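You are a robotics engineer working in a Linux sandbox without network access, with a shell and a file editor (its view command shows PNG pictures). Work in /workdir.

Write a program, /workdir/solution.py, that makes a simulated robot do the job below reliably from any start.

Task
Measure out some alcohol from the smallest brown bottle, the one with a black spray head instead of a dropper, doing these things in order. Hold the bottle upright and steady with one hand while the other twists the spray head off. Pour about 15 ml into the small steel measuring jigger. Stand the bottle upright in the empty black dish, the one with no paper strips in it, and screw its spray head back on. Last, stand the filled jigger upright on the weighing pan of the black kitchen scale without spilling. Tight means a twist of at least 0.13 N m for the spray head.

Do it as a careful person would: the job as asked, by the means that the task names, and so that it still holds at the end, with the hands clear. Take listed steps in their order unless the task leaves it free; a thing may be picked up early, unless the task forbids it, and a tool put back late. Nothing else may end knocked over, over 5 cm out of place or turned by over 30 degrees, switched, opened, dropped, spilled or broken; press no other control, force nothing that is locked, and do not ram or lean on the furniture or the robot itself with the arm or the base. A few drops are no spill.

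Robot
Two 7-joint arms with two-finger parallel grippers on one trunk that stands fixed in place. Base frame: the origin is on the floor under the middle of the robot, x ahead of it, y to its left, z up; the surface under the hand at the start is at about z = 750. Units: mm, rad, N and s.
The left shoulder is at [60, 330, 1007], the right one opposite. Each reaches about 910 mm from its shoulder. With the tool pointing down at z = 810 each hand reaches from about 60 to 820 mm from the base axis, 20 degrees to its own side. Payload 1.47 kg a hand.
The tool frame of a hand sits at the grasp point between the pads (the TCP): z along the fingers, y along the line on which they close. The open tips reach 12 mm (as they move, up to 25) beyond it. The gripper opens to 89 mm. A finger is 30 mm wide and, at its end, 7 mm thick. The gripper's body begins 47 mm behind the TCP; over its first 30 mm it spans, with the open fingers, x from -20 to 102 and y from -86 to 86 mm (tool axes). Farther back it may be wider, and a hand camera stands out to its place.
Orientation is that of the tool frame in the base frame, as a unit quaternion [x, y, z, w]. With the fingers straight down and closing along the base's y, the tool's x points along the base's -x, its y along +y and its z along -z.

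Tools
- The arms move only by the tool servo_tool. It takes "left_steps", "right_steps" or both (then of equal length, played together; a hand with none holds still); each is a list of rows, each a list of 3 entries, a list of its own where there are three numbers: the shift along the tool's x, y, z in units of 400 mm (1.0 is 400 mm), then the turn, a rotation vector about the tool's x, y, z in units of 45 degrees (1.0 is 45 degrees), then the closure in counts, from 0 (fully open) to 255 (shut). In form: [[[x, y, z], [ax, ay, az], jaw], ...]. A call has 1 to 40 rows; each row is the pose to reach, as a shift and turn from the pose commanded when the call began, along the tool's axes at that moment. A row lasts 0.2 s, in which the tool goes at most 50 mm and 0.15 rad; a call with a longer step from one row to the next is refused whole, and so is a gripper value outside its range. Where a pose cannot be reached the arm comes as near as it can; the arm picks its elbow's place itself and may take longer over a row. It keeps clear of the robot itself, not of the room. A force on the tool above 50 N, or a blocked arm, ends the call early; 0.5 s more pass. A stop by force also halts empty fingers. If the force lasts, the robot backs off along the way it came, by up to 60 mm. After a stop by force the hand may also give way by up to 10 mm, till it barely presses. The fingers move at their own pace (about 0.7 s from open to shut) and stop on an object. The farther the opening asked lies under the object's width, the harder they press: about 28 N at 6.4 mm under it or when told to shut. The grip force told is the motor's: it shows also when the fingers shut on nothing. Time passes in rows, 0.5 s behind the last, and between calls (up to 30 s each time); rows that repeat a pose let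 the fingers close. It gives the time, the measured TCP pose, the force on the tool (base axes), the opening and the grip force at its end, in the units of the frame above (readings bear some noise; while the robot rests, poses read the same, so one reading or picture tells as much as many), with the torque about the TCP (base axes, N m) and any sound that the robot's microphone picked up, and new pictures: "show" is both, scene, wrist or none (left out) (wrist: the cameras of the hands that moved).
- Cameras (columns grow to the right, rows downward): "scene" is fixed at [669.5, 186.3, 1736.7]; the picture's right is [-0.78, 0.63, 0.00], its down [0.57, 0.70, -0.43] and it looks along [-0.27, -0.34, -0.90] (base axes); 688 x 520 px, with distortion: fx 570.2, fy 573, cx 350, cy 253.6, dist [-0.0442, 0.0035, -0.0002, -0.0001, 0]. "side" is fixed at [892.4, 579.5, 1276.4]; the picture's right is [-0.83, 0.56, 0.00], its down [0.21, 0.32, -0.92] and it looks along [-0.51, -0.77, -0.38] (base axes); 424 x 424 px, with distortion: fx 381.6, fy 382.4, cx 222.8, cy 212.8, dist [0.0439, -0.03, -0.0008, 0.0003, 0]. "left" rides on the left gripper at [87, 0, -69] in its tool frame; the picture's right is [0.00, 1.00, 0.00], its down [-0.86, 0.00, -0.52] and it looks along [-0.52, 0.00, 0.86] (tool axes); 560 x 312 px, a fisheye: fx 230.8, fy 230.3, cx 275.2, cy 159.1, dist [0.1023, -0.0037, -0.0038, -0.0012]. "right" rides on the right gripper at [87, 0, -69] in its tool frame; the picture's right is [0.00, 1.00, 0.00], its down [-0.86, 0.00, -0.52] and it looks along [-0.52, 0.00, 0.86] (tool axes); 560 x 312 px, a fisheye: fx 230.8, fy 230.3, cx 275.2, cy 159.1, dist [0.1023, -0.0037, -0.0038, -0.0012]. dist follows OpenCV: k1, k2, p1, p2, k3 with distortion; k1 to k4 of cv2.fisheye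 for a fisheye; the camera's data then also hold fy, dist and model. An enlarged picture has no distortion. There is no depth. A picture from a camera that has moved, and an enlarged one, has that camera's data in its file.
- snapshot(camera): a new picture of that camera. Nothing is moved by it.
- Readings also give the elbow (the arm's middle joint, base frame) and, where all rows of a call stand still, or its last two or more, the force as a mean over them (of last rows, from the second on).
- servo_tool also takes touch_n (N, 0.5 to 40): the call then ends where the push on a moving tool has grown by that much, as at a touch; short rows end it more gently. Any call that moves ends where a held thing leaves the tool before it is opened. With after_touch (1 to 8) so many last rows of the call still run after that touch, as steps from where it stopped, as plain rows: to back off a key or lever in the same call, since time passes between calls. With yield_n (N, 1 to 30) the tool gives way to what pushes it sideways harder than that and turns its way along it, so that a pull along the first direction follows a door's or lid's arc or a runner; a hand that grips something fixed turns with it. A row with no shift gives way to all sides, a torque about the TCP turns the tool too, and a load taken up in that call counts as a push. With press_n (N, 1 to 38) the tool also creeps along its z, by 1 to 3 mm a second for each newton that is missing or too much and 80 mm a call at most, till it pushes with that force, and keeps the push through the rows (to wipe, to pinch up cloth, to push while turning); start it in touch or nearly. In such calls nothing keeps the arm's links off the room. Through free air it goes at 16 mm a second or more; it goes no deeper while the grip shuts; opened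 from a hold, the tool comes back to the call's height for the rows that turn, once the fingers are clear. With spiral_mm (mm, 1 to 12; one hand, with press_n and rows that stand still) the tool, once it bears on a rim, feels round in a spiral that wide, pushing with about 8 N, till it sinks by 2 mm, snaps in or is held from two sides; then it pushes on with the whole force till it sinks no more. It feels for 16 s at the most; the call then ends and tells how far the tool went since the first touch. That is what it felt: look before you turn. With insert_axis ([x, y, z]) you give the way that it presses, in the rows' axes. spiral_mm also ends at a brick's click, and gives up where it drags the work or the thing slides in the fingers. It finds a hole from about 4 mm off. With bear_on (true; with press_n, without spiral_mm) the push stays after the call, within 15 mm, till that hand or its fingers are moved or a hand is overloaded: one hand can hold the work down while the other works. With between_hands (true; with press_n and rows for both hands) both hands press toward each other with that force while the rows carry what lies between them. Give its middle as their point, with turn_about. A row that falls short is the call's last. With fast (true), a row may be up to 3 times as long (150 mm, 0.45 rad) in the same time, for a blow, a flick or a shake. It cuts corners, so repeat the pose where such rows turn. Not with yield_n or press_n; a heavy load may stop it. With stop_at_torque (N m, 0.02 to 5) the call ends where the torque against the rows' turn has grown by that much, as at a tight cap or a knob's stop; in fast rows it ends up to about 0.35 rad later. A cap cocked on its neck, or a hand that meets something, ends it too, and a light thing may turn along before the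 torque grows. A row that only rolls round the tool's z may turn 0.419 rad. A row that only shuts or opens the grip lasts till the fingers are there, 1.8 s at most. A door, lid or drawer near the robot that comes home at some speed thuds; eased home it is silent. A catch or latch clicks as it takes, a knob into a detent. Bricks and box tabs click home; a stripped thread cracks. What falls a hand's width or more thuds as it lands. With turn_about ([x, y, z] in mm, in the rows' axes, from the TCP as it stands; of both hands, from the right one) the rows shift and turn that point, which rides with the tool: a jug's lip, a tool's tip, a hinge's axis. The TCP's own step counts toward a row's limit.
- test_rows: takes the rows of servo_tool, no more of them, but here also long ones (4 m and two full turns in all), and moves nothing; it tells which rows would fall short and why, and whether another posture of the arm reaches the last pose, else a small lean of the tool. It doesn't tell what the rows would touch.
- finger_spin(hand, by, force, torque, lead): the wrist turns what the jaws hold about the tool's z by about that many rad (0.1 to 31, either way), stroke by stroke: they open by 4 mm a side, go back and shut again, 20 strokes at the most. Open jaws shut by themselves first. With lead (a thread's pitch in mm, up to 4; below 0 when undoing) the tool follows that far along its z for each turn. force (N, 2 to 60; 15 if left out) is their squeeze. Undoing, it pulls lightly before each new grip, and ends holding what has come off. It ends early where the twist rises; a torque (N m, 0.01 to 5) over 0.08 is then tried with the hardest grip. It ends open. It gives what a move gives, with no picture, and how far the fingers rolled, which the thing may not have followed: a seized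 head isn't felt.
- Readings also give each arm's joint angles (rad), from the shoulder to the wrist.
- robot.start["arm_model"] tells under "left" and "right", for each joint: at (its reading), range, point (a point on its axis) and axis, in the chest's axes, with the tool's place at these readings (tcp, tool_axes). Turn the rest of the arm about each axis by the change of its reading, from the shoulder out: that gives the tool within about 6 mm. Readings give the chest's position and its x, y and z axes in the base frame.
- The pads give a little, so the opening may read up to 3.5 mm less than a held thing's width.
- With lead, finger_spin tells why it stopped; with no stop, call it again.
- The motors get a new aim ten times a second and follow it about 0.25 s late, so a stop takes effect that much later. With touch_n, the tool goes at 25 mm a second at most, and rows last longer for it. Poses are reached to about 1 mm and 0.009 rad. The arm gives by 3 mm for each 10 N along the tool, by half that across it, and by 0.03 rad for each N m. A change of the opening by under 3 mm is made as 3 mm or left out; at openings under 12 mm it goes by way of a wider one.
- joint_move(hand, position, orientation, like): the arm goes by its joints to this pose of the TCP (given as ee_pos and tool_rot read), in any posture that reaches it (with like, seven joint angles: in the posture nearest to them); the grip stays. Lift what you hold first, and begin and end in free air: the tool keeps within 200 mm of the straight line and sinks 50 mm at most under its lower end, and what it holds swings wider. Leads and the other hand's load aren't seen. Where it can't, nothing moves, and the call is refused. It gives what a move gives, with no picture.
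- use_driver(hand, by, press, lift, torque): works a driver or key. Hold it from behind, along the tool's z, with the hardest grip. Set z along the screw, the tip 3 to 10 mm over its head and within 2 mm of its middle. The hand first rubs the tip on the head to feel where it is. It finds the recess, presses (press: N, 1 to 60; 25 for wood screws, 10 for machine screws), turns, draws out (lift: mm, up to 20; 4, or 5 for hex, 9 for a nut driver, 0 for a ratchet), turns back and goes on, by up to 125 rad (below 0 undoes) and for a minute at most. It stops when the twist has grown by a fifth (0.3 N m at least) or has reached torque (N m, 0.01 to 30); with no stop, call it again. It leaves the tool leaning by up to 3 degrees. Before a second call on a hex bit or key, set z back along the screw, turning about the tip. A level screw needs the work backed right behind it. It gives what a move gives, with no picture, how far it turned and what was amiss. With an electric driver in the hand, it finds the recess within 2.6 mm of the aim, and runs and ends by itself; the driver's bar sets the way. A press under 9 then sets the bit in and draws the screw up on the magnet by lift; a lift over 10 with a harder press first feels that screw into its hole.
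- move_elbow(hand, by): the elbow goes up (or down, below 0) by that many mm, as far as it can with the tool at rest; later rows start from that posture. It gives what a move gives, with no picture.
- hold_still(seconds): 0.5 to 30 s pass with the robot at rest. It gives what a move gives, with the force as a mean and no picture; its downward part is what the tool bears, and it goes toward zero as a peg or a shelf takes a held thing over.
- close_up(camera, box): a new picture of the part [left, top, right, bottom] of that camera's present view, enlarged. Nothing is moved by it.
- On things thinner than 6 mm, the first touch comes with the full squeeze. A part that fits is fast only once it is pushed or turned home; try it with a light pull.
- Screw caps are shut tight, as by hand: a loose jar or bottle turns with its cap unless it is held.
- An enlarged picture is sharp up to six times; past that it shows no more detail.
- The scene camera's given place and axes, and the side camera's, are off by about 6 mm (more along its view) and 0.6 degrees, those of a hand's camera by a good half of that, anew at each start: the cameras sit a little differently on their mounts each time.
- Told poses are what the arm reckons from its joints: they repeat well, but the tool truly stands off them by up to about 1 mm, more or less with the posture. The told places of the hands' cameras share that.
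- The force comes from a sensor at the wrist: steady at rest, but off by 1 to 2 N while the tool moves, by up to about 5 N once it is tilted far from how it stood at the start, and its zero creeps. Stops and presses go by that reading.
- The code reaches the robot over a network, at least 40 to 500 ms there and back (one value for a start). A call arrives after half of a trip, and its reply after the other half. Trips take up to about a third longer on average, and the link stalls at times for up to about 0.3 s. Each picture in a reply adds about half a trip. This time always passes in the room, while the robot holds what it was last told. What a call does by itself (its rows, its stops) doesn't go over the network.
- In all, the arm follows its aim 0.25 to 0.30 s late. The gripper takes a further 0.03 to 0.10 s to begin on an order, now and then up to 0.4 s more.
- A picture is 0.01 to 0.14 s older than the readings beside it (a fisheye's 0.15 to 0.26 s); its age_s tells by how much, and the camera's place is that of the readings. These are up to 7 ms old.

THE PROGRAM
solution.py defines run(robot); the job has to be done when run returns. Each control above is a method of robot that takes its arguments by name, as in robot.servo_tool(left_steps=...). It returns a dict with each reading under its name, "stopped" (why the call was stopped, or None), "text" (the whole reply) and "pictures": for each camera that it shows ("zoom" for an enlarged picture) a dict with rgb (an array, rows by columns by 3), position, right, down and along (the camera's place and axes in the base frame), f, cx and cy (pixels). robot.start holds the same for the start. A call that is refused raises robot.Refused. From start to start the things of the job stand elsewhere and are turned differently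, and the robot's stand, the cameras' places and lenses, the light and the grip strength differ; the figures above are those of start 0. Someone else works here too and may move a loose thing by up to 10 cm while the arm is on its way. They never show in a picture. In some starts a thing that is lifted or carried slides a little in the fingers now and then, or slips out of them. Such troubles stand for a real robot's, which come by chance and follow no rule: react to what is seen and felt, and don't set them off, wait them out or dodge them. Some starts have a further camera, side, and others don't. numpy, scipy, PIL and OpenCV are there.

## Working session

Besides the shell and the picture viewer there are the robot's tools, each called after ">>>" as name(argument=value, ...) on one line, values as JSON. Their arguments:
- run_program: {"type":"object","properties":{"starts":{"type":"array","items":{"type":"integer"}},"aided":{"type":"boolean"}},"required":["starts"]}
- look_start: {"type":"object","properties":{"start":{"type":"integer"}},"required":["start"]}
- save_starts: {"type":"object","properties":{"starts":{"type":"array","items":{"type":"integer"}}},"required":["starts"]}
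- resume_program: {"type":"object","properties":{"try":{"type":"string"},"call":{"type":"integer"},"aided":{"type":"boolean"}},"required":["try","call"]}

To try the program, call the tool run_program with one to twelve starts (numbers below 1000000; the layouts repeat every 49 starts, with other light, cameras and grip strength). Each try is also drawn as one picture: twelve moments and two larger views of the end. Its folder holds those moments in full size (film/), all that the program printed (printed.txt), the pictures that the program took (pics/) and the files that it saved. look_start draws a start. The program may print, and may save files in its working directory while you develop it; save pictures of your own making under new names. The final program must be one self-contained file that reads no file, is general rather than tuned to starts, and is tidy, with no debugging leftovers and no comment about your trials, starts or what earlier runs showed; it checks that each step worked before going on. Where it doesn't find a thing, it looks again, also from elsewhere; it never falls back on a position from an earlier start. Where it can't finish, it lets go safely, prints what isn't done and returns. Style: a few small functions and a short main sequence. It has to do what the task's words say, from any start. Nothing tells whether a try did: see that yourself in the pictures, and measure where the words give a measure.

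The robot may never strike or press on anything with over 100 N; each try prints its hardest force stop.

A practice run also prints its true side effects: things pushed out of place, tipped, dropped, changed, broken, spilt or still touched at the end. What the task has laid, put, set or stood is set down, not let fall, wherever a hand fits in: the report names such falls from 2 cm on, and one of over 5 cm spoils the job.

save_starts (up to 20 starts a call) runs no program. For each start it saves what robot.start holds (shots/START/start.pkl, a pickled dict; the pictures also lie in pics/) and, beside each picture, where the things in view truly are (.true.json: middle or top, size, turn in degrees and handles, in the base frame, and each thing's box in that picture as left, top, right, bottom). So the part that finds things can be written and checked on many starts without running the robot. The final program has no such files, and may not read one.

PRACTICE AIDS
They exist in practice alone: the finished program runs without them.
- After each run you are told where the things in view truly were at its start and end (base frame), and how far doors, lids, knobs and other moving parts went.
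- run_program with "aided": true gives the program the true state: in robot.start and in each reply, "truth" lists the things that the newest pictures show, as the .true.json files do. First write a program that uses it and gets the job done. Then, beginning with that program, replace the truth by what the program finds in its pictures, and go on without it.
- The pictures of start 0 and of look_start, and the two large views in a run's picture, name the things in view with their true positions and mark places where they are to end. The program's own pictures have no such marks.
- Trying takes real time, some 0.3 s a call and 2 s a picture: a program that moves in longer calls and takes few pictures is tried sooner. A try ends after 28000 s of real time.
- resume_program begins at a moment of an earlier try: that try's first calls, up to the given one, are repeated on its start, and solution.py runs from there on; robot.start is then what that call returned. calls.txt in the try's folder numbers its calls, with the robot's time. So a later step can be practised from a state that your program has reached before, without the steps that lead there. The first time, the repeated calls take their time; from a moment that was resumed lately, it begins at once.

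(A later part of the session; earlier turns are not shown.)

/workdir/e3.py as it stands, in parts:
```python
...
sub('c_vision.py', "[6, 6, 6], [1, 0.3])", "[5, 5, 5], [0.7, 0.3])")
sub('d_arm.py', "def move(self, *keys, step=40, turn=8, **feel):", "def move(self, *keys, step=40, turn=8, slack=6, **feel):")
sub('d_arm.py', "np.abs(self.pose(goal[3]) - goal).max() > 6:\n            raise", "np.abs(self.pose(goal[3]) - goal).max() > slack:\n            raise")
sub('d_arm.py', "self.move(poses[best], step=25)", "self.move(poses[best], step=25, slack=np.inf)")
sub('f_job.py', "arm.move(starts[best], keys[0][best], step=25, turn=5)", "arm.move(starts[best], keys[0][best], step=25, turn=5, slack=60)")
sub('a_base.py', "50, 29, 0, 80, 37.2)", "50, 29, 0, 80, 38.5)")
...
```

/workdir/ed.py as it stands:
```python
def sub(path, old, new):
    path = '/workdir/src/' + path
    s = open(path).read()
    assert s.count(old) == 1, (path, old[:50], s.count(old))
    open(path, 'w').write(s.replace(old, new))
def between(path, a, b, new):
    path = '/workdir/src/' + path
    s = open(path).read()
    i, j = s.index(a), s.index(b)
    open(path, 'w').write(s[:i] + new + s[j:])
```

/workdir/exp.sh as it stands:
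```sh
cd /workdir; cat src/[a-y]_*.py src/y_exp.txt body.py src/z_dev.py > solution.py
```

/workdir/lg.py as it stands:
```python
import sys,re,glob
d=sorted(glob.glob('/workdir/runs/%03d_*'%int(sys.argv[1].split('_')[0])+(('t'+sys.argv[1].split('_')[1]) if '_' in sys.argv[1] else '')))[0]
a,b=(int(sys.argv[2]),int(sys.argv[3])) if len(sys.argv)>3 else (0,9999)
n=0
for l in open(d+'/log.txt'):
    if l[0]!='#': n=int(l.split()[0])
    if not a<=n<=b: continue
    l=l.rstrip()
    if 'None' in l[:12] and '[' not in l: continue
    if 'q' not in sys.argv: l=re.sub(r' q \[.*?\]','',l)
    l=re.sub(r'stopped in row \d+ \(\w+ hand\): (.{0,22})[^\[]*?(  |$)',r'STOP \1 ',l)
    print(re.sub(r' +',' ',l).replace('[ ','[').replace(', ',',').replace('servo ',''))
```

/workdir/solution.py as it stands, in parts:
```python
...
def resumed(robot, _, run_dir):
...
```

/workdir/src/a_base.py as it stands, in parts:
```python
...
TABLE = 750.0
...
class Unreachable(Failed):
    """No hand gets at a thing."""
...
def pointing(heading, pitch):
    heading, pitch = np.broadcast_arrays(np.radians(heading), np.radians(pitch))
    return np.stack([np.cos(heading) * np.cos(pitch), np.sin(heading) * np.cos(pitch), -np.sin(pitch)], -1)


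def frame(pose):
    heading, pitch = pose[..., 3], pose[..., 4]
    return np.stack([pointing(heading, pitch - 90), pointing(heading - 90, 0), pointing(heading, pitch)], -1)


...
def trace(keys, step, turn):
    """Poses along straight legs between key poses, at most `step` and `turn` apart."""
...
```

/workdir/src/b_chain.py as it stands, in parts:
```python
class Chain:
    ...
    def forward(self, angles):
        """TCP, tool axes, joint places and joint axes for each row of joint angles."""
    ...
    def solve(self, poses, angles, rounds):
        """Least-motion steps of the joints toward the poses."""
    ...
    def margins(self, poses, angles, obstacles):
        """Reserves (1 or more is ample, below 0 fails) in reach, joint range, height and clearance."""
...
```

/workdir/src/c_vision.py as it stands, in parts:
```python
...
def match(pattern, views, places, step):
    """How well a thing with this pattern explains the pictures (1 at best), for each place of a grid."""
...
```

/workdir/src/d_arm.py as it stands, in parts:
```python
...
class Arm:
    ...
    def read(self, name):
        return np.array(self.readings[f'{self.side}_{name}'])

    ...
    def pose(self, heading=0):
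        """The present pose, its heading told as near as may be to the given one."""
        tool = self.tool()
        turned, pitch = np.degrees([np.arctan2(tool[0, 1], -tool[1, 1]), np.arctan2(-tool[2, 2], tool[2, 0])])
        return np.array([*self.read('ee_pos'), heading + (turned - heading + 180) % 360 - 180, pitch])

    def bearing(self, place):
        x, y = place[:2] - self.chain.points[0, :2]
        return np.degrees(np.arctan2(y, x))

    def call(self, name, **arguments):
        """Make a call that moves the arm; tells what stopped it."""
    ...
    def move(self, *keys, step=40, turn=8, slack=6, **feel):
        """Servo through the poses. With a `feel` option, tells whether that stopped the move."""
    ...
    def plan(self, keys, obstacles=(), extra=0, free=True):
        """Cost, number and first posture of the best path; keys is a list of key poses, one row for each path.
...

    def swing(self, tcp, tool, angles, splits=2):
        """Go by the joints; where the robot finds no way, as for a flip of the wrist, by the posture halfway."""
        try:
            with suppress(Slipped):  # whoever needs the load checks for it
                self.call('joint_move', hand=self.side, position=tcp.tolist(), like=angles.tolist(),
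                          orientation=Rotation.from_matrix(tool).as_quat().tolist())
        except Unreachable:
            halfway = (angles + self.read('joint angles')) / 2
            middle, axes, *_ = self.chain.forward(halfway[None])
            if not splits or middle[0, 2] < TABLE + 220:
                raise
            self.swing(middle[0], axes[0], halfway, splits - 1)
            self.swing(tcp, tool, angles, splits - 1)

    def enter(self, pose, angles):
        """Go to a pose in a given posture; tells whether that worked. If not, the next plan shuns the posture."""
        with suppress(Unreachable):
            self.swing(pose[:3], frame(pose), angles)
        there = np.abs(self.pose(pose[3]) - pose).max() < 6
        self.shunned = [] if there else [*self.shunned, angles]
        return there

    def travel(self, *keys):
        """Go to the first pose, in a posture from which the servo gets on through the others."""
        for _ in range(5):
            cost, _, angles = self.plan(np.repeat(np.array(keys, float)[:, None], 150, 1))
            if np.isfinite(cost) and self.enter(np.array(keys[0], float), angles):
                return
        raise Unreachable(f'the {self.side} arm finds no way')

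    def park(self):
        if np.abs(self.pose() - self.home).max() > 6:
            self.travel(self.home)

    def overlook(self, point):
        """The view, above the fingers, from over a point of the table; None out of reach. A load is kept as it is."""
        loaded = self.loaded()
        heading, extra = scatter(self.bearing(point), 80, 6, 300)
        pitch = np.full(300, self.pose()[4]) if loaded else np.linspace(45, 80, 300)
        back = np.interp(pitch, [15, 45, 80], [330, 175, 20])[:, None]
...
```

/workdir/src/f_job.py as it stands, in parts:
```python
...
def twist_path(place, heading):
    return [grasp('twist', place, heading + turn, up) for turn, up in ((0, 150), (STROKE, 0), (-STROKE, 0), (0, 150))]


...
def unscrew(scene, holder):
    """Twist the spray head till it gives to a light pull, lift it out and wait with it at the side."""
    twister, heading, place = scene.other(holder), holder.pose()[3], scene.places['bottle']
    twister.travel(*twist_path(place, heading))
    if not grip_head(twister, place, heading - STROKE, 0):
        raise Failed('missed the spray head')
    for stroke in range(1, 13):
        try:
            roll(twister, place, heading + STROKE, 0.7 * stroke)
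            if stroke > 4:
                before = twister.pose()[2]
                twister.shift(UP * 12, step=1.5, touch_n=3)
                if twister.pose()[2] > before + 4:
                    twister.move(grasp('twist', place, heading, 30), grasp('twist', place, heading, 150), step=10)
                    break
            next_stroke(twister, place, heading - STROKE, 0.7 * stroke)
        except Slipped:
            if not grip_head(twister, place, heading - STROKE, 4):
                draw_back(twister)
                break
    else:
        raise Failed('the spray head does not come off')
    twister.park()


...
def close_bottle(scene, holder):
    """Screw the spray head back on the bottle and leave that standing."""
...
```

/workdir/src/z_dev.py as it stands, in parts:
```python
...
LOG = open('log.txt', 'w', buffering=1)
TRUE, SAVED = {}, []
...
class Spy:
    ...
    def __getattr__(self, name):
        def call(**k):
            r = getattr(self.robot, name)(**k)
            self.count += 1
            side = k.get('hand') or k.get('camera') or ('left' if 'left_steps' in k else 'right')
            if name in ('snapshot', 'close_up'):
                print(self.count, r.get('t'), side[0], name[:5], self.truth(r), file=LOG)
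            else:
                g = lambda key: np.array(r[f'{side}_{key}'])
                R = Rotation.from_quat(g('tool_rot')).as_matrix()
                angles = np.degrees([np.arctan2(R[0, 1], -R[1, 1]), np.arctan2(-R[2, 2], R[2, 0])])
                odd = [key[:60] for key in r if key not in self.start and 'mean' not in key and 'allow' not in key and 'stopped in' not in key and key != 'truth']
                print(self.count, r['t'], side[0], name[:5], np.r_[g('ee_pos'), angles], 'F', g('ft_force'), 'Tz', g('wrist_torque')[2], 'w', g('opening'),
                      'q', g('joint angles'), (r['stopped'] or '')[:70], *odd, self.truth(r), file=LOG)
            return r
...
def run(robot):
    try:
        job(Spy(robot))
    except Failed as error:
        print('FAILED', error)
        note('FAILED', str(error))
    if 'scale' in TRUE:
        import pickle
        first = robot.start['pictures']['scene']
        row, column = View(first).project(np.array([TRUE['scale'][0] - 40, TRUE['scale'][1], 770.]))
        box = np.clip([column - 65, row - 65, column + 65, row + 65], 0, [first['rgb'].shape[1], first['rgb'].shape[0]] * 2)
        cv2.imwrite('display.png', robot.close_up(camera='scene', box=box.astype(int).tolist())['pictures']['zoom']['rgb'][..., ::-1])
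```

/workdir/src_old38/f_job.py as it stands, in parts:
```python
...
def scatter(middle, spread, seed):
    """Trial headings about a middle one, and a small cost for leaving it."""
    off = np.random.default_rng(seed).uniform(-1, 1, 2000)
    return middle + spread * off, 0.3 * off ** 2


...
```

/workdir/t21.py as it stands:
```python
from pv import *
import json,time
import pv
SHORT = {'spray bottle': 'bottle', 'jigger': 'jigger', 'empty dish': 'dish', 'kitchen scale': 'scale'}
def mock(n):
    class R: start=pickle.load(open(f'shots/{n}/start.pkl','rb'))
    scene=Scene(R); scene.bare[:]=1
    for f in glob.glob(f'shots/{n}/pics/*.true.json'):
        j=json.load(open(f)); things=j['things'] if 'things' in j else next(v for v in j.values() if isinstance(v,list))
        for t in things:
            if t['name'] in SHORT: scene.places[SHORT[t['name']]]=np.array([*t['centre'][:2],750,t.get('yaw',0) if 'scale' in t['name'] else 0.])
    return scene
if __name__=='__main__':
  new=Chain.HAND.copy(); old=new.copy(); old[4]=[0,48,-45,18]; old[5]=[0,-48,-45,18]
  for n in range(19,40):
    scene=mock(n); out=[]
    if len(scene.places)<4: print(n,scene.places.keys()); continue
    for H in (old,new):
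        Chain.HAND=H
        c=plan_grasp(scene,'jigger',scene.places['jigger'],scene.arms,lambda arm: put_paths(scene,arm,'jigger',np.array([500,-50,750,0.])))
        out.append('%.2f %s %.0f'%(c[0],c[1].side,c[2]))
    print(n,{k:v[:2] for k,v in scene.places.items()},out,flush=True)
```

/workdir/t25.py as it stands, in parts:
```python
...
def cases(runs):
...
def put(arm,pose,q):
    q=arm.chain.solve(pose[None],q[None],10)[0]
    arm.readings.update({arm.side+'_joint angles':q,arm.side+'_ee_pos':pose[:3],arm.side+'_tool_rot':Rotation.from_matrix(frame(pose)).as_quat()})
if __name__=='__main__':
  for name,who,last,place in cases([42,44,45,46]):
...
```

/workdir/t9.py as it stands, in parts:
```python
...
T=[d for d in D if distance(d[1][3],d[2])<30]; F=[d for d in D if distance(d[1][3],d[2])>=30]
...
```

```bash
cd /workdir; cat > t26.py <<'E'
from t25 import *
for name,who,last,place in cases([45,46]):
    if name[-2:] not in ('26','27','35','36','38'): continue
    s=mock(int(name.split('start')[1])%49); H,T=s.arms if who=='l' else s.arms[::-1]
    put(H,*last[who][:2]); put(T,*last[T.side[0]][:2])
    h=H.pose()[3]; q=T.read('joint angles')[None]; print(name,place,h,T.pose())
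    for p in trace([T.pose(),*twist_path(place,h)],50,10)[:30:2]:
        b=q; q=T.chain.solve(p[None],q,4); print('  ',p.round(0),q[0],T.chain.margins(p[None],q,())[0].clip(-9,1).round(1))
E
python t26.py | cut -c1-170
```

```text
045_start26 [ 340.8 -397.7  755.     0. ] -93.9 [ 399.8 -519.8 1100.3   40.1   65. ]
   [ 396. -511. 1093.   31.   67.] [-0.27 -0.5  -0.35  2.21  0.21  1.23 -1.17] [1. 1. 1. 1. 1. 1. 1.]
   [ 387. -494. 1078.   11.   70.] [-0.37 -0.6  -0.17  2.35  0.14  1.14 -0.77] [1. 1. 1. 1. 1. 1. 1.]
   [ 379. -476. 1064.   -8.   74.] [-0.48 -0.66 -0.01  2.42  0.1   1.12 -0.38] [1. 1. 1. 1. 1. 1. 1.]
   [ 370. -459. 1049.  -27.   78.] [-0.57 -0.68  0.14  2.45  0.09  1.15 -0.01] [1. 1. 1. 1. 1. 1. 1.]
   [ 362. -441. 1035.  -46.   81.] [-0.65 -0.69  0.26  2.46  0.12  1.21  0.34] [1. 1. 1. 1. 1. 1. 1.]
   [ 353. -424. 1020.  -65.   85.] [-0.72 -0.7   0.36  2.47  0.17  1.27  0.66] [1. 1. 1. 1. 1. 1. 1.]
   [ 345. -406. 1005.  -84.   88.] [-0.78 -0.72  0.42  2.49  0.25  1.31  0.95] [1. 1. 1. 1. 1. 1. 1.]
   [ 341. -398.  960.  -85.   90.] [-0.76 -0.71  0.45  2.61  0.31  1.21  0.96] [1.  1.  0.6 1.  1.  1.  1. ]
   [ 341. -398.  886.  -68.   90.] [-0.69 -0.58  0.46  2.77  0.31  0.93  0.69] [1.  0.9 0.1 1.  1.  1.  1. ]
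   [ 341. -398.  848.  -68.   90.] [-0.7  -0.48  0.5   2.82  0.33  0.78  0.7 ] [ 1.   0.7 -0.1  1.   1.   1.   1. ]
   [ 341. -398.  848.  -85.   90.] [-0.75 -0.5   0.56  2.82  0.37  0.79  0.97] [ 1.   0.7 -0.1  1.   1.   1.   1. ]
   [ 341. -398.  848. -103.   90.] [-0.81 -0.52  0.62  2.82  0.41  0.8   1.24] [ 1.   0.8 -0.1  1.   1.   1.   1. ]
   [ 341. -398.  848. -120.   90.] [-0.87 -0.54  0.68  2.81  0.46  0.81  1.51] [ 1.   0.8 -0.   1.   1.   1.   1. ]
   [ 341. -398.  886. -120.   90.] [-0.86 -0.64  0.62  2.76  0.44  0.97  1.51] [1.  0.9 0.1 1.  1.  1.  1. ]
   [ 341. -398.  960. -103.   90.] [-0.8  -0.72  0.48  2.61  0.33  1.21  1.25] [1.  1.  0.6 1.  1.  1.  1. ]
045_start27 [ 343.9 -200.8  755.     0. ] -97.9 [ 400.  -519.8 1100.1   40.1   64.8]
   [ 396. -499. 1093.   31.   66.] [-1.11 -0.52  0.31  2.21  0.56  1.38 -1.46] [1. 1. 1. 1. 1. 1. 1.]
   [ 389. -456. 1080.   12.   70.] [-1.13 -0.75  0.42  2.36  0.6   1.32 -1.1 ] [1. 1. 1. 1. 1. 1. 1.]
   [ 381. -413. 1066.   -6.   73.] [-1.15 -0.94  0.55  2.43  0.63  1.35 -0.72] [1. 1. 1. 1. 1. 1. 1.]
   [ 374. -371. 1052.  -24.   77.] [-1.18 -1.1   0.67  2.44  0.67  1.45 -0.35] [1. 1. 1. 1. 1. 1. 1.]
   [ 366. -328. 1039.  -43.   80.] [-1.21 -1.21  0.76  2.41  0.71  1.59  0.02] [1.  1.  1.  1.  1.  1.  0.6]
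   [ 359. -286. 1025.  -61.   83.] [-1.23 -1.31  0.82  2.37  0.77  1.74  0.38] [1.  1.  1.  1.  1.  1.  0.5]
   [ 351. -243. 1012.  -80.   87.] [-1.24 -1.39  0.85  2.35  0.86  1.87  0.74] [1.  1.  1.  1.  1.  1.  0.4]
   [ 344. -201.  998.  -98.   90.] [-1.24 -1.49  0.86  2.35  0.97  1.99  1.11] [1.  1.  1.  1.  1.  1.  0.2]
   [ 344. -201.  923.  -80.   90.] [-1.13 -1.56  1.03  2.51  1.11  1.86  0.83] [ 1.   1.   1.   1.   1.   1.  -0.6]
   [ 344. -201.  848.  -63.   90.] [-1.04 -1.59  1.26  2.63  1.31  1.74  0.55] [ 1.   1.   0.6  1.   1.   1.  -1. ]
   [ 344. -201.  848.  -80.   90.] [-1.05 -1.62  1.26  2.63  1.32  1.77  0.85] [ 1.   0.9  0.6  1.   1.   1.  -1. ]
   [ 344. -201.  848.  -98.   90.] [-1.06 -1.65  1.25  2.63  1.33  1.79  1.15] [ 1.   0.8  0.6  1.   1.   1.  -0.9]
   [ 344. -201.  848. -115.   90.] [-1.07 -1.68  1.25  2.62  1.34  1.82  1.45] [ 1.   0.8  0.6  1.   1.   1.  -0.9]
   [ 344. -201.  848. -133.   90.] [-1.08 -1.7   1.24  2.62  1.35  1.85  1.75] [ 1.   0.7  0.6  1.   1.   1.  -0.8]
   [ 344. -201.  923. -115.   90.] [-1.15 -1.6   1.03  2.51  1.13  1.91  1.43] [ 1.   1.   1.   1.   1.   1.  -0.4]
046_start35 [ 339.9 -312.8  755.     0. ] -34.79999999999998 [ 399.9 -519.8 1099.6   39.5   65.3]
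   [ 392. -494. 1087.   30.   68.] [ 0.17 -0.67 -0.61  2.26 -0.07  1.21 -0.89] [1. 1. 1. 1. 1. 1. 1.]
   [ 377. -442. 1062.   12.   75.] [ 0.02 -0.73 -0.34  2.43 -0.11  1.17 -0.44] [1. 1. 1. 1. 1. 1. 1.]
   [ 362. -390. 1036.   -7.   81.] [-0.06 -0.74 -0.11  2.5  -0.07  1.21 -0.01] [1. 1. 1. 1. 1. 1. 1.]
   [ 347. -339. 1011.  -26.   87.] [-0.1  -0.71  0.07  2.53  0.03  1.27  0.39] [1.  1.  0.9 1.  1.  1.  1. ]
   [ 340. -313.  960.  -26.   90.] [-0.07 -0.68  0.12  2.64  0.08  1.17  0.44] [1.  1.  0.5 1.  1.  1.  1. ]
   [ 340. -313.  886.   -9.   90.] [-0.01 -0.57  0.07  2.8   0.05  0.91  0.17] [ 1.   0.8 -0.   1.   1.   1.   1. ]
   [ 340. -313.  848.   -9.   90.] [-0.01 -0.47  0.07  2.86  0.05  0.75  0.17] [ 1.   0.6 -0.2  1.   1.   1.   1. ]
   [ 340. -313.  848.  -26.   90.] [-0.06 -0.47  0.13  2.86  0.09  0.75  0.45] [ 1.   0.6 -0.2  1.   1.   1.   1. ]
   [ 340. -313.  848.  -44.   90.] [-0.12 -0.48  0.2   2.86  0.13  0.76  0.72] [ 1.   0.7 -0.2  1.   1.   1.   1. ]
   [ 340. -313.  848.  -61.   90.] [-0.17 -0.48  0.26  2.86  0.17  0.76  1.  ] [ 1.   0.7 -0.2  1.   1.   1.   1. ]
   [ 340. -313.  886.  -61.   90.] [-0.17 -0.58  0.24  2.8   0.16  0.92  1.  ] [1.  0.8 0.  1.  1.  1.  1. ]
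   [ 340. -313.  960.  -44.   90.] [-0.11 -0.68  0.15  2.64  0.1   1.18  0.73] [1.  1.  0.5 1.  1.  1.  1. ]
046_start36 [ 317.6 -275.4  755.     0. ] -103.30000000000001 [ 399.8 -520.  1100.5   40.    65.3]
   [ 394. -504. 1094.   30.   67.] [-0.08 -0.57 -0.46  2.23  0.11  1.22 -1.07] [1. 1. 1. 1. 1. 1. 1.]
   [ 383. -471. 1080.   11.   70.] [-0.22 -0.68 -0.25  2.39  0.05  1.14 -0.64] [1. 1. 1. 1. 1. 1. 1.]
   [ 372. -438. 1066.   -8.   74.] [-0.32 -0.75 -0.04  2.47  0.04  1.14 -0.23] [1. 1. 1. 1. 1. 1. 1.]
   [ 361. -406. 1053.  -27.   77.] [-0.41 -0.79  0.14  2.5   0.07  1.2   0.16] [1. 1. 1. 1. 1. 1. 1.]
   [ 350. -373. 1039.  -46.   80.] [-0.47 -0.81  0.3   2.51  0.13  1.28  0.52] [1. 1. 1. 1. 1. 1. 1.]
   [ 340. -341. 1025.  -65.   83.] [-0.54 -0.83  0.42  2.5   0.22  1.35  0.86] [1. 1. 1. 1. 1. 1. 1.]
   [ 329. -308. 1012.  -84.   87.] [-0.59 -0.87  0.51  2.52  0.34  1.42  1.19] [1.  1.  0.9 1.  1.  1.  1. ]
   [ 318. -275.  998. -103.   90.] [-0.62 -0.96  0.59  2.55  0.47  1.47  1.5 ] [1.  1.  0.8 1.  1.  1.  1. ]
   [ 318. -275.  923.  -86.   90.] [-0.52 -0.89  0.65  2.74  0.53  1.22  1.23] [1.  0.9 0.2 1.  1.  1.  1. ]
   [ 318. -275.  848.  -68.   90.] [-0.46 -0.7   0.75  2.88  0.59  0.91  0.96] [ 1.   0.6 -0.3  1.   1.   1.   1. ]
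   [ 318. -275.  848.  -86.   90.] [-0.51 -0.73  0.8   2.88  0.64  0.93  1.22] [ 1.   0.6 -0.3  1.   1.   1.   1. ]
   [ 318. -275.  848. -103.   90.] [-0.56 -0.77  0.86  2.87  0.69  0.96  1.49] [ 1.   0.6 -0.2  1.   1.   1.   1. ]
   [ 318. -275.  848. -121.   90.] [-0.62 -0.81  0.91  2.86  0.75  1.    1.75] [ 1.   0.6 -0.2  1.   1.   1.   1. ]
   [ 318. -275.  848. -138.   90.] [-0.67 -0.85  0.95  2.86  0.8   1.04  2.02] [ 1.   0.7 -0.2  1.   1.   1.   1. ]
   [ 318. -275.  923. -121.   90.] [-0.6  -0.94  0.71  2.74  0.59  1.26  1.79] [1.  1.  0.2 1.  1.  1.  1. ]
046_start38 [ 236.2 -113.3  755.     0. ] -115.90000000000002 [ 400.  -520.2 1100.1   39.9   65.2]
   [ 390. -495. 1094.   30.   67.] [-1.39 -0.61  0.49  2.21  0.68  1.48 -1.56] [1. 1. 1. 1. 1. 1. 1.]
   [ 369. -444. 1081.   11.   70.] [-1.38 -0.93  0.53  2.39  0.75  1.49 -1.22] [1. 1. 1. 1. 1. 1. 1.]
   [ 349. -393. 1068.   -9.   73.] [-1.37 -1.22  0.57  2.47  0.77  1.6  -0.83] [1. 1. 1. 1. 1. 1. 1.]
   [ 328. -342. 1055.  -28.   76.] [-1.36 -1.45  0.61  2.48  0.78  1.77 -0.44] [1. 1. 1. 1. 1. 1. 1.]
   [ 308. -291. 1043.  -48.   79.] [-1.35 -1.62  0.63  2.45  0.79  1.96 -0.05] [1.  0.9 1.  1.  1.  1.  0.8]
   [ 287. -240. 1030.  -67.   82.] [-1.36 -1.74  0.62  2.4   0.81  2.17  0.33] [1.  0.6 1.  1.  1.  1.  0.9]
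   [ 267. -190. 1017.  -87.   85.] [-1.37 -1.85  0.58  2.36  0.87  2.38  0.72] [1.  0.3 1.  1.  1.  1.  1. ]
   [ 246. -139. 1004. -106.   88.] [-1.41 -1.97  0.5   2.33  0.96  2.58  1.13] [1.  0.  1.  1.  0.7 1.  1. ]
   [ 236. -113.  960. -107.   90.] [-1.32 -2.02  0.54  2.43  1.12  2.63  1.3 ] [-9.  -0.1  1.   1.   0.5  1.   0.7]
   [ 236. -113.  886.  -90.   90.] [-0.97 -2.02  0.87  2.63  1.33  2.44  1.24] [-9.  -0.1  0.6  1.   0.4  1.  -0.7]
   [ 236. -113.  848.  -90.   90.] [-0.69 -2.02  1.14  2.71  1.42  2.22  1.38] [-6.3 -0.1  0.3  1.   0.2  1.   0.3]
   [ 236. -113.  848. -107.   90.] [-0.66 -2.02  1.16  2.71  1.41  2.16  1.69] [ 0.3 -0.1  0.3  1.   0.2  1.   0.6]
   [ 236. -113.  848. -125.   90.] [-0.65 -2.02  1.16  2.71  1.41  2.15  2.  ] [ 1.  -0.1  0.3  1.   0.2  1.   0.6]
   [ 236. -113.  848. -142.   90.] [-0.65 -2.02  1.17  2.71  1.41  2.15  2.31] [ 1.  -0.1  0.3  1.   0.2  1.   0.6]
   [ 236. -113.  886. -142.   90.] [-0.74 -1.96  1.02  2.65  1.27  2.17  2.25] [ 1.   0.1  0.5  1.   0.5  1.  -0.1]
```

```bash
cd /workdir; cat > t27.py <<'E'
from t21 import *
import re
s=mock(0)
for d in sorted(glob.glob('/workdir/runs/04[2456]_*')):
    out=[]
    for l in open(d+'/log.txt'):
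        m=re.match(r'(\d+) [\d.]+ ([lr]) joint \[(.*?)\] F.* w ([\d.]+) q \[(.*?)\].*head\[(.*?)\]',l)
        if m and 20<float(m[4])<24:
            arm=s.arms[m[2]=='r']; q=np.array(m[5].split(),float)
            tcp,tool,_,_=arm.chain.forward(q[None]); t=np.degrees(np.arccos(-tool[0,2,2]))
            out.append('%s:%.0f/%s%s'%(m[1],t,m[6].split(', ')[3],'!' if 'leant' in l else ''))
    print(d.split('/')[-1],*out)
E
python t27.py
```

```text
042_start10 90:25/25 146:1/0
042_start11 88:30/26
042_start12 87:28/25
042_start13 91:25/25
042_start14 87:22/25 143:4/0
042_start15 88:25/25 144:5/0
042_start16 88:24/25 144:5/0
042_start7 87:30/25 143:24/25
042_start8 88:24/26
042_start9 89:23/25
044_start11 88:28/25 144:100/102 145:45/48 146:2/1
044_start12 87:28/25 141:105/106 142:69/68 143:37/34 144:5/1
044_start13 92:28/25 146:63/61 147:3/0
044_start17
044_start18 86:24/25 140:4/0
044_start19 104:28/25 160:87/87 161:105/107 162:117/116 163:68/88! 164:6/42!
044_start20 91:24/25 145:1/0
044_start7
044_start8 88:24/25 140:4/2
044_start9 89:22/25 143:105/101 144:3/0
045_start19 86:21/25 144:77/79 145:77/76 146:82/83 147:75/74 148:6/1
045_start21 88:25/25 146:1/0
045_start22 86:21/25 142:3/0
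045_start23 86:25/25 144:2/0
045_start24 85:27/25 142:4/0
045_start25 91:26/25 149:3/0
045_start26 92:21/25 150:55/56 151:65/64 152:62/61 153:6/0
045_start27
045_start28 87:24/25 143:4/0
045_start29 87:28/25 137:3/0
046_start24 85:26/26 141:2/1
046_start30
046_start31 85:25/25 141:2/0
046_start32 87:25/25 148:4/0
046_start33 89:28/25 147:81/80 148:81/78 149:112/110 150:96/96
046_start34 89:26/25 147:4/0
046_start35 88:26/25 144:3/1
046_start36 87:28/25 143:54/56 144:49/51 145:2/0
046_start37 86:23/25 142:4/1
046_start38 89:24/25 147:14/14 148:8/7 149:87/91 150:90/86 151:68/66 152:2/50
046_start39 86:28/25 142:25/26 143:16/15 144:61/58 145:89/89 146:84/85 147:66/65 148:6/36
```

```bash
cd /workdir; python - <<'E'
from ed import *
between('d_arm.py',"    def travel(self","    def park(self",'''    def travel(self, *keys):
        """Go to the first pose, or one of many given for it, in a posture from which the servo gets through the others."""
        keys = [np.broadcast_to(key, (400, 5)).astype(float) for key in keys]
        for _ in range(5):
            cost, best, angles = self.plan(keys)
            if np.isfinite(cost) and self.enter(keys[0][best], angles):
                return
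        raise Unreachable(f'the {self.side} arm finds no way')

    def come_in(self, *keys):
        """Like travel, but the arm takes its posture out at the side, where it cannot swing into the other one."""
        sides = np.tile(self.home, (400, 1))
        sides[:, 3] = scatter(keys[0][3], 170, 7, 400)[0]
        self.travel(sides, *keys)
        self.move(keys[0], step=30)

''')
sub('f_job.py',"""    twister.travel(*twist_path(place, heading))
    if not grip_head""","""    twister.come_in(*twist_path(place, heading))
    if not grip_head""")
sub('f_job.py',"""        twister.travel(*twist_path(place, heading))
        held""","""        twister.come_in(*twist_path(place, heading))
        held""")
E
cat > t26.py <<'E'
from t25 import *
def study(T,place,h):
    keys=twist_path(place,h)
    sides = np.tile(T.home, (400, 1)); sides[:, 3] = scatter(h, 170, 7, 400)[0]
    ks=[np.broadcast_to(key, (400, 5)).astype(float) for key in (sides,*keys)]
    t=time.time(); c,b,q=T.plan(ks); t=time.time()-t
    own=T.chain.cost(np.array(ks)[:,b:b+1],q[None],())[0]
    c0=T.plan(ks[1:])[0]
    return '%.2f own %.2f (direct %.2f) side h %.0f q %s %.1fs'%(c,own,c0,sides[b,3],q.round(1),t)
if __name__=='__main__':
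  for name,who,last,place in cases([45,46]):
    s=mock(int(name.split('start')[1])%49); H,T=s.arms if who=='l' else s.arms[::-1]
    put(H,*last[who][:2]); put(T,*last[T.side[0]][:2])
    h=H.pose()[3]; print(name,who,place[:2],'%.0f'%h,study(T,place,h),flush=True)
E
python t26.py | cut -c1-170
```

```text
045_start19 l [ 254.  -188.6] -130 inf own inf (direct 0.97) side h -87 q [-1.1 -0.6  0.6  2.2 -0.   1.2  1. ] 0.1s
045_start21 r [274.9  38.4] 123 0.39 own 0.37 (direct 0.42) side h 282 q [ 1.4 -1.4 -0.9  1.8 -0.8  2.  -1. ] 0.1s
045_start22 l [367.2  -6.8] 9 0.00 own 0.00 (direct 0.12) side h 44 q [ 0.4 -0.6 -0.8  2.1 -0.   1.3 -1.2] 0.1s
045_start23 r [ 501.4 -122.9] 77 0.02 own 0.00 (direct 0.23) side h -7 q [ 1.7  0.7 -2.6  2.3  0.7  1.3 -1.2] 0.1s
045_start24 l [ 446.5 -266.1] -23 0.00 own 0.00 (direct 0.06) side h 38 q [ 0.8 -1.1 -0.9  2.1 -0.6  1.4 -0.6] 0.1s
045_start25 l [ 362.6 -300.4] -105 0.38 own 0.33 (direct 0.50) side h 17 q [-1.4 -0.6  0.5  2.2  0.7  1.4 -1.4] 0.1s
045_start26 l [ 340.8 -397.7] -94 0.58 own 0.53 (direct 0.67) side h 47 q [-1.4 -0.4  0.5  2.   0.6  1.6 -1.8] 0.1s
045_start27 l [ 343.9 -200.8] -98 0.57 own 0.48 (direct 0.62) side h -88 q [-1.1 -0.6  0.6  2.2 -0.   1.2  1. ] 0.1s
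045_start28 l [ 369.6 -302.9] -85 0.37 own 0.23 (direct 0.46) side h 38 q [-1.5 -0.5  0.5  2.1  0.7  1.5 -1.7] 0.1s
045_start29 l [ 350.1 -127.4] -101 0.08 own 0.08 (direct 0.23) side h 39 q [-0.  -0.5 -0.6  2.1  0.2  1.3 -1.3] 0.1s
046_start24 l [ 447.6 -265.2] -79 0.00 own 0.00 (direct 0.09) side h 38 q [-0.3 -0.4 -0.4  2.1  0.3  1.3 -1.4] 0.1s
046_start30 l [ 457.6 -266.1] -75 0.00 own 0.00 (direct 0.09) side h 42 q [-0.2 -0.4 -0.4  2.1  0.3  1.3 -1.4] 0.1s
046_start31 l [ 384.8 -198.2] -86 0.10 own 0.07 (direct 0.24) side h 25 q [-0.5 -0.5 -0.1  2.2  0.3  1.2 -1.2] 0.1s
046_start32 l [ 450.2 -235.9] -24 0.00 own 0.00 (direct 0.07) side h 36 q [ 0.2 -0.6 -0.7  2.2  0.   1.2 -1.1] 0.1s
046_start33 l [ 253.7 -135. ] -152 0.90 own 0.77 (direct 0.84) side h -261 q [ 1.4 -1.3 -1.   1.6 -0.7  2.1 -1.4] 0.1s
046_start34 l [ 420.7 -219.1] -81 0.02 own 0.02 (direct 0.12) side h 36 q [ 0.3 -0.6 -0.7  2.2 -0.   1.3 -1.1] 0.1s
046_start35 l [ 339.9 -312.8] -35 0.80 own 0.71 (direct 0.75) side h 106 q [-1.4 -0.   0.7  1.7  0.3  1.8 -2.5] 0.1s
046_start36 l [ 317.6 -275.4] -103 2.85 own 2.79 (direct 0.84) side h 37 q [-1.4 -0.5  0.5  2.1  0.6  1.5 -1.7] 0.1s
046_start37 l [294.6  19.8] -142 0.14 own 0.02 (direct 0.16) side h -210 q [ 1.6 -1.1 -1.1  1.4 -0.7  2.3 -2.3] 0.1s
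046_start38 l [ 236.2 -113.3] -116 0.82 own 0.71 (direct 0.83) side h -108 q [-1.2 -0.5  0.8  2.1 -0.1  1.4  1.4] 0.1s
046_start39 l [ 307.4 -162.3] -120 0.60 own 0.59 (direct 0.77) side h 39 q [-0.  -0.5 -0.6  2.1  0.2  1.3 -1.3] 0.1s
```

```bash
cd /workdir; python - <<'E'
from ed import *
between('d_arm.py',"    def swing(self","    def park(self",'''    def swing(self, angles, pose=None, splits=3):
        """Go by the joints; where the robot finds no way, as for a flip of the wrist, by the posture halfway."""
        (tcp,), (tool,), *_ = self.chain.forward(angles[None]) if pose is None else ([pose[:3]], [frame(pose)])
        if pose is None and tcp[2] < TABLE + 220:
            raise Unreachable(f'the {self.side} hand would come too low')
        try:
            with suppress(Slipped):  # whoever needs the load checks for it
                self.call('joint_move', hand=self.side, position=tcp.tolist(), like=angles.tolist(),
                          orientation=Rotation.from_matrix(tool).as_quat().tolist())
        except Unreachable:
            if not splits:
                raise
            self.swing((angles + self.read('joint angles')) / 2, None, splits - 1)
            self.swing(angles, pose, splits - 1)

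    def enter(self, pose, angles, from_side=False):
        """Go to a pose in a given posture; tells whether that worked. If not, the next plan shuns the posture.

        `from_side` takes the posture well away from the other arm, and then turns the shoulder alone.
        """
        with suppress(Unreachable):
            if from_side:
                shoulder = angles[0] + np.radians(self.bearing(pose) - self.bearing(self.home))
                self.swing(np.r_[np.clip(shoulder, -2.9, 2.9), angles[1:]])
            self.swing(angles, pose)
        there = np.abs(self.pose(pose[3]) - pose).max() < 6
        self.shunned = [] if there else [*self.shunned, angles]
        return there

    def travel(self, *keys, from_side=False):
        """Go to the first pose, in a posture from which the servo gets on through the others."""
        keys = np.repeat(np.array(keys, float)[:, None], 400, 1)
        for _ in range(5):
            cost, _, angles = self.plan(keys)
            if np.isfinite(cost) and self.enter(keys[0, 0], angles, from_side):
                return
        raise Unreachable(f'the {self.side} arm finds no way')

''')
s=open('src/f_job.py').read().replace("twister.come_in(*twist_path(place, heading))","twister.travel(*twist_path(place, heading), from_side=True)")
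open('src/f_job.py','w').write(s)
sub('z_dev.py',"    if 'scale' in TRUE:","    if 'scale' in TRUE and 'scene' in robot.start['pictures']:")
sub('z_dev.py',"""            r = getattr(self.robot, name)(**k)
""","""            try:
                r = getattr(self.robot, name)(**k)
            except self.Refused as e:
                print('# refused', name, np.array(k.get('position', 0)), np.array(k.get('like', 0)), e, file=LOG)
                raise
""")
E
cat > body.py <<'E'
def run(robot):
    x = robot.start['left_ee_pos'][0]
    name = {313: '046_start39', 259: '046_start33', 240: '046_start38'}[min((313, 259, 240), key=lambda v: abs(v - x))]
    scene = resumed(robot, '', name); holder, twister = scene.arms
    pose = holder.pose()
    scene.places['bottle'] = np.r_[(pose[:3] + 8 * pointing(*pose[3:]))[:2], 755, 0]
    close_bottle(scene, holder)
E
sh exp.sh
```

```text
(no output)
```

>>> resume_program(try="046_start39", call=141, aided=true)

```text
start 39: the program ran to its end; ended at 413 s after 40 calls; force stops 0; side effects: none; picture: runs/048_start39/film.png
truly, at the start (base frame, mm): spray bottle middle [775.0, -144.0, 790.0], turned -50.0 degrees; jigger middle [803.0, -36.0, 793.0], turned 153.0 degrees; empty dish middle [310.0, -160.0, 765.0], turned 78.0 degrees; kitchen scale pan top [438.0, 130.0, 768.0], turned -90.0 degrees; kitchen scale tare button middle [334.0, 75.0, 769.0], slid to -0.0 (shut 0.0, open 2.0); kitchen scale middle [420.0, 130.0, 759.0], turned -90.0 degrees
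truly, at the end (base frame, mm): spray bottle middle [306.0, -164.0, 795.0], turned -44.0 degrees; jigger middle [500.0, -83.0, 793.0], turned 142.0 degrees; empty dish middle [310.0, -160.0, 765.0], turned 78.0 degrees; kitchen scale pan top [438.0, 130.0, 768.0], turned -90.0 degrees; spray button middle [306.0, -164.0, 859.0], slid to -0.0 (shut 0.0, open 4.0); spray head middle [306.0, -164.0, 806.0], turned 18.0 degrees; kitchen scale tare button middle [334.0, 75.0, 769.0], slid to -0.0 (shut 0.0, open 2.0); kitchen scale middle [420.0, 130.0, 759.0], turned -90.0 degrees; metal sheet middle [679.0, -488.0, 751.0], turned -93.0 degrees
truly, parts that move: kitchen scale tare button slides from 0 (shut) to 2 (open) mm: -0 at the start, -0 to -0 on the way, -0 at the end; spray button slides from 0 (shut) to 4 (open) mm: -0 at the start, -0 to -0 on the way, -0 at the end
```

>>> resume_program(try="046_start33", call=145, aided=true)

```text
start 33: the program ran to its end; ended at 348 s after 40 calls; force stops 0; side effects: none; picture: runs/049_start33/film.png
truly, at the start (base frame, mm): spray bottle middle [725.0, -194.0, 790.0], turned -50.0 degrees; jigger middle [701.0, 66.0, 793.0], turned 67.0 degrees; empty dish middle [251.0, -135.0, 765.0], turned 86.0 degrees; kitchen scale pan top [388.0, 80.0, 768.0], turned -90.0 degrees; kitchen scale middle [370.0, 80.0, 759.0], turned -90.0 degrees; kitchen scale tare button middle [284.0, 25.0, 769.0], slid to -0.0 (shut 0.0, open 2.0); record card middle [598.0, 64.0, 751.0], turned -88.0 degrees; paper straw middle [611.0, 229.0, 756.0], turned 177.0 degrees; instruction card middle [635.0, 213.0, 752.0], turned -90.0 degrees; scent menu middle [640.0, 220.0, 751.0], turned -91.0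 degrees
truly, at the end (base frame, mm): spray bottle middle [251.0, -136.0, 795.0], turned -126.0 degrees; jigger middle [540.0, -90.0, 793.0], turned 14.0 degrees; empty dish middle [251.0, -135.0, 765.0], turned 86.0 degrees; kitchen scale pan top [388.0, 80.0, 768.0], turned -90.0 degrees; spray button middle [251.0, -136.0, 859.0], slid to -0.0 (shut 0.0, open 4.0); spray head middle [251.0, -136.0, 806.0], turned -66.0 degrees; kitchen scale tare button middle [284.0, 25.0, 769.0], slid to -0.0 (shut 0.0, open 2.0); kitchen scale middle [370.0, 80.0, 759.0], turned -90.0 degrees; metal sheet middle [629.0, -538.0, 751.0], turned -93.0 degrees; record card middle [598.0, 64.0, 751.0], turned -88.0 degrees; candle jar middle [689.0, -451.0, 798.0], turned -20.0 degrees
truly, parts that move: kitchen scale tare button slides from 0 (shut) to 2 (open) mm: -0 at the start, -0 to -0 on the way, -0 at the end; spray button slides from 0 (shut) to 4 (open) mm: -0 at the start, -0 to -0 on the way, -0 at the end; dial turns from 0 (shut) to 355 (open) degrees: 0 at the start, 0 to 0 on the way, 0 at the end
```

>>> resume_program(try="046_start38", call=145, aided=true)

```text
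start 38: the program ran to its end; ended at 301 s after 30 calls; force stops 0; side effects: spray is still touched; spray/cap is still touched; picture: runs/050_start38/film.png
truly, at the start (base frame, mm): spray bottle middle [725.0, -144.0, 790.0], turned -50.0 degrees; jigger middle [711.0, 126.0, 793.0], turned 25.0 degrees; empty dish middle [238.0, -113.0, 765.0], turned 178.0 degrees; kitchen scale pan top [388.0, 130.0, 768.0], turned -90.0 degrees; kitchen scale middle [370.0, 130.0, 759.0], turned -90.0 degrees; kitchen scale tare button middle [284.0, 75.0, 769.0], slid to -0.0 (shut 0.0, open 2.0); record card middle [598.0, 114.0, 751.0], turned -88.0 degrees; paper straw middle [611.0, 279.0, 756.0], turned 177.0 degrees; instruction card middle [635.0, 263.0, 752.0], turned -90.0 degrees
truly, at the end (base frame, mm): spray bottle middle [236.0, -114.0, 795.0], turned -41.0 degrees; jigger middle [510.0, -59.0, 793.0], turned 43.0 degrees; empty dish middle [238.0, -113.0, 765.0], turned 178.0 degrees; kitchen scale pan top [388.0, 130.0, 768.0], turned -90.0 degrees; spray button middle [428.0, 85.0, 995.0], slid to -0.0 (shut 0.0, open 4.0); spray head middle [452.0, 91.0, 949.0], turned 158.0 degrees; kitchen scale tare button middle [284.0, 75.0, 769.0], slid to -0.0 (shut 0.0, open 2.0); kitchen scale middle [370.0, 130.0, 759.0], turned -90.0 degrees; record card middle [598.0, 114.0, 751.0], turned -88.0 degrees; paper straw middle [611.0, 279.0, 756.0], turned 177.0 degrees; paper straw middle [695.0, 16.0, 754.0], turned -92.0 degrees; instruction card middle [635.0, 263.0, 752.0], turned -90.0 degrees; scent menu middle [640.0, 270.0, 751.0], turned -91.0 degrees; metal sheet middle [633.0, 324.0, 750.0], turned -89.0 degrees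; wipe sachet middle [759.0, 17.0, 751.0], turned 172.0 degrees; scent strip middle [732.0, 241.0, 752.0], turned 95.0 degrees
truly, parts that move: kitchen scale tare button slides from 0 (shut) to 2 (open) mm: -0 at the start, -0 to -0 on the way, -0 at the end; spray button slides from 0 (shut) to 4 (open) mm: -0 at the start, -0 to -0 on the way, -0 at the end
FAILED the right arm finds no way
```

```bash
cd /workdir; for r in 48 49 50; do python lg.py $r 0 999 q | grep "joint\|#" | cut -c1-200; echo; done
```

```text
# neck bottle 0.87 [307. -162.7 755. 0. ] [309.2 -159.4 755. 0. ] | true [306,-164,755,0,-43] v1
5 313.7 r joint [22. -34.4 998. -56.7 90.1] F [0.1 -0.1 -0.3] Tz 0.01 w 21.7 q [0.5 -1.1 0.8 2.4 0.7 1.6 2. ] stops so far head[23,-35,916,0,47]
6 316.1 r joint [307.3 -162.8 997.8 -120.2 89.9] F [0.3 -0.1 0. ] Tz 0.0 w 21.7 q [-0.6 -1.1 0.8 2.4 0.7 1.6 2. ] stops so far head[307,-164,916,0,-17]
# turned 69.68 False
# turned 140.05 False
# turned 210.06 False
# turned 279.85 False
# turned 349.28 False
# turned 361.10 True
35 404.3 r joint [399.7 -519.8 1100.3 40.1 65. ] F [0.6 -0.4 0.1] Tz 0.05 w 88.7 q [-1.1 -0.4 0.3 2.1 0.5 1.4 -1.6] stops so far
# fine bottle 0.43 [306.4 -162.2 755. 0. ] | true [306,-164,755,0,-44] v2
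# in dish True | true [310,-160,750,0,78]

# neck bottle 0.49 [253.8 -134.8 755. 0. ] [252.6 -135.4 755. 0. ] | true [252,-136,755,0,-125] v1
5 258.9 r joint [87.1 -57.4 997.6 -113.4 90. ] F [0.4 -0.3 0.3] Tz 0.01 w 21.7 q [2.8 -1.3 -0.8 2.5 -0.8 1.8 -1.9] head[86,-59,915,1,-60]
6 260.7 r joint [252.9 -136. 997.8 -152.3 90. ] F [-0.4 -0.2 0.1] Tz 0.01 w 21.7 q [2.2 -1.3 -0.8 2.5 -0.8 1.8 -1.9] head[251,-137,915,1,-99]
# turned 70.13 False
# turned 140.14 False
# turned 210.04 False
# turned 280.06 False
# turned 349.95 False
# turned 362.36 True
35 341.0 r joint [400. -520.6 1099.5 40. 64.8] F [0. -0.8 -0.4] Tz 0.08 w 88.9 q [0.4 -0.7 -0.8 2.1 -0.1 1.3 -1.1]
# fine bottle 0.46 [253. -135. 755. 0.] | true [251,-136,755,0,-126] v2
# in dish True | true [251,-135,750,0,86]

# neck bottle 0.66 [236.6 -113.7 755. 0. ] [236.9 -113.1 755. 0. ] | true [236,-114,755,0,-41] v1
5 285.3 r joint [-121.7 -119. 997.8 -35.7 89.9] F [-0.5 0.1 -0.1] Tz 0.02 w 21.5 q [0.8 -1.4 0.8 2.4 0.9 1.9 1.9] head[-122,-119,915,0,65]
# refused joint_move [236.6 -113.7 998. ] [-0.6 -1.4 0.8 2.4 0.9 1.9 1.9] it found no way there; nothing moved
6 287.6 r joint [57.3 -51.3 997.9 -75.7 89.8] F [-0.5 0.3 0.4] Tz 0.02 w 21.5 q [0.1 -1.4 0.8 2.4 0.9 1.9 1.9] bottle[237,-114,755,0,-41] head[57,-52,915,0,25]
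# refused joint_move [236.6 -113.7 998. ] [-0.6 -1.4 0.8 2.4 0.9 1.9 1.9] it found no way there; nothing moved
# refused joint_move [152.5 -66.9 998.1] [-0.3 -1.4 0.8 2.4 0.9 1.9 1.9] it found no way there; nothing moved
# refused joint_move [105.7 -55. 998.1] [-0.1 -1.4 0.8 2.4 0.9 1.9 1.9] it found no way there; nothing moved
# refused joint_move [145.4 -64.2 998. ] [2.9 1.4 -2.3 2.4 0.9 1.9 1.9] it found no way there; nothing moved
# refused joint_move [76. -52.4 983.4] [1.5 0. -0.8 2.4 0.9 1.9 1.9] it found no way there; nothing moved
7 291.4 r joint [31.9 -74.1 1114. -44.1 134.4] F [0.1 0.3 0.1] Tz 0.09 w 21.5 q [0.8 -0.7 0. 2.4 0.9 1.9 1.9] bottle[237,-114,756,0,-41] head[-2,-67,1055,55,55]
# refused joint_move [76. -52.4 983.4] [1.5 0. -0.8 2.4 0.9 1.9 1.9] it found no way there; nothing moved
# refused joint_move [61.4 -59. 1072.4] [1.1 -0.3 -0.4 2.4 0.9 1.9 1.9] it found no way there; nothing moved
# refused joint_move [114.5 -56.2 998. ] [2.9 -0.6 -1.1 2.2 2.6 -1.3 0.4] it found no way there; nothing moved
# refused joint_move [216.3 145.2 1247.8] [1.8 -0.6 -0.5 2.3 1.7 0.3 1.2] it found no way there; nothing moved
# refused joint_move [99.3 80.2 1245.8] [1.3 -0.7 -0.3 2.4 1.3 1.1 1.5] it found no way there; nothing moved
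# refused joint_move [55.1 16.3 1178.3] [1.1 -0.7 -0.1 2.4 1.1 1.5 1.7] it found no way there; nothing moved
# refused joint_move [-122.2 -118.6 998. ] [0.7 -0.6 1.1 2.2 -2.6 -1.3 -1. ] it found no way there; nothing moved
# refused joint_move [152.9 156.9 1258.2] [0.7 -0.7 0.6 2.3 -0.9 0.3 0.5] it found no way there; nothing moved
# refused joint_move [246.4 -14.3 1091.1] [0.8 -0.7 0.3 2.4 -0. 1.1 1.2] it found no way there; nothing moved
# refused joint_move [143.4 -56.1 1051.2] [0.8 -0.7 0.2 2.4 0.4 1.5 1.6] it found no way there; nothing moved
# refused joint_move [141.8 -63.1 998. ] [2.9 0.5 -2.1 2.2 -2.6 -1.3 -0.9] it found no way there; nothing moved
# refused joint_move [432.5 81.4 981.3] [1.8 -0.1 -1. 2.3 -0.9 0.3 0.5] it found no way there; nothing moved
# refused joint_move [303. -46.8 974.1] [1.3 -0.4 -0.5 2.4 -0. 1.1 1.2] it found no way there; nothing moved
8 297.1 r joint [166.2 -63. 1030.3 -41.2 120.4] F [-0.4 -0.1 0.3] Tz 0.0 w 21.5 q [1. -0.5 -0.2 2.4 0.4 1.5 1.6] head[144,-56,954,33,58]
9 298.6 r joint [303.2 -46.9 973.4 -20.8 98.6] F [-0.4 -0.2 0.2] Tz 0.0 w 21.5 q [1.3 -0.4 -0.5 2.4 -0. 1.1 1.2] bottle[237,-114,755,0,-41] head[293,-40,891,23,81]
10 300.9 r joint [432.2 81.9 981.3 55. 53.4] F [-0.7 0.5 0.4] Tz -0.16 w 21.5 q [1.6 -0.1 -0.8 2.3 -0.9 0.3 0.5] bottle[236,-114,755,0,-41] head[452,91,905,28,158]
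# refused joint_move [141.8 -63.1 998. ] [2.9 0.5 -2.1 2.2 -2.6 -1.3 -0.9] it found no way there; nothing moved
# FAILED the right arm finds no way
```

```bash
cd /workdir; python - <<'E'
from t21 import *
s=mock(0)
for a in s.arms:
    tcp,tool,p,ax=a.chain.forward(np.zeros((1,7)))
    print(a.side,tcp,tool[0].T); print(np.c_[p[0].round(0),ax[0]], a.chain.low,a.chain.high)
E
```

```text
left [[ -41.11  330.1  1889.41]] [[-1. -0. -0.]
 [ 0. -1.  0.]
 [-0.  0.  1.]]
[[  60.  330. 1007.    0.    0.   -1.]
 [  60.  330. 1007.    0.    1.    0.]
 [  60.  330. 1300.   -0.    0.   -1.]
 [ 112.  330. 1300.   -0.    1.   -0.]
 [  35.  330. 1643.    0.    0.   -1.]
 [  35.  330. 1643.   -0.    1.   -0.]
 [ -41.  330. 1740.    0.   -0.   -1.]] [-3.05 -2.02 -3.05 -0.05 -3.05 -1.66 -3.05] [3.05 2.06 3.05 3.16 3.05 3.11 3.05]
right [[ -40.96 -329.85 1889.41]] [[-1. -0. -0.]
 [ 0. -1.  0.]
 [-0.  0.  1.]]
[[  60. -330. 1007.    0.    0.    1.]
 [  60. -330. 1007.   -0.    1.    0.]
 [  60. -330. 1300.   -0.    0.    1.]
 [ 113. -330. 1300.   -0.    1.    0.]
 [  35. -330. 1643.   -0.   -0.    1.]
 [  35. -330. 1643.   -0.    1.   -0.]
 [ -41. -330. 1740.   -0.    0.    1.]] [-3.05 -2.02 -3.05 -0.05 -3.05 -1.66 -3.05] [3.05 2.06 3.05 3.16 3.05 3.11 3.05]
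```

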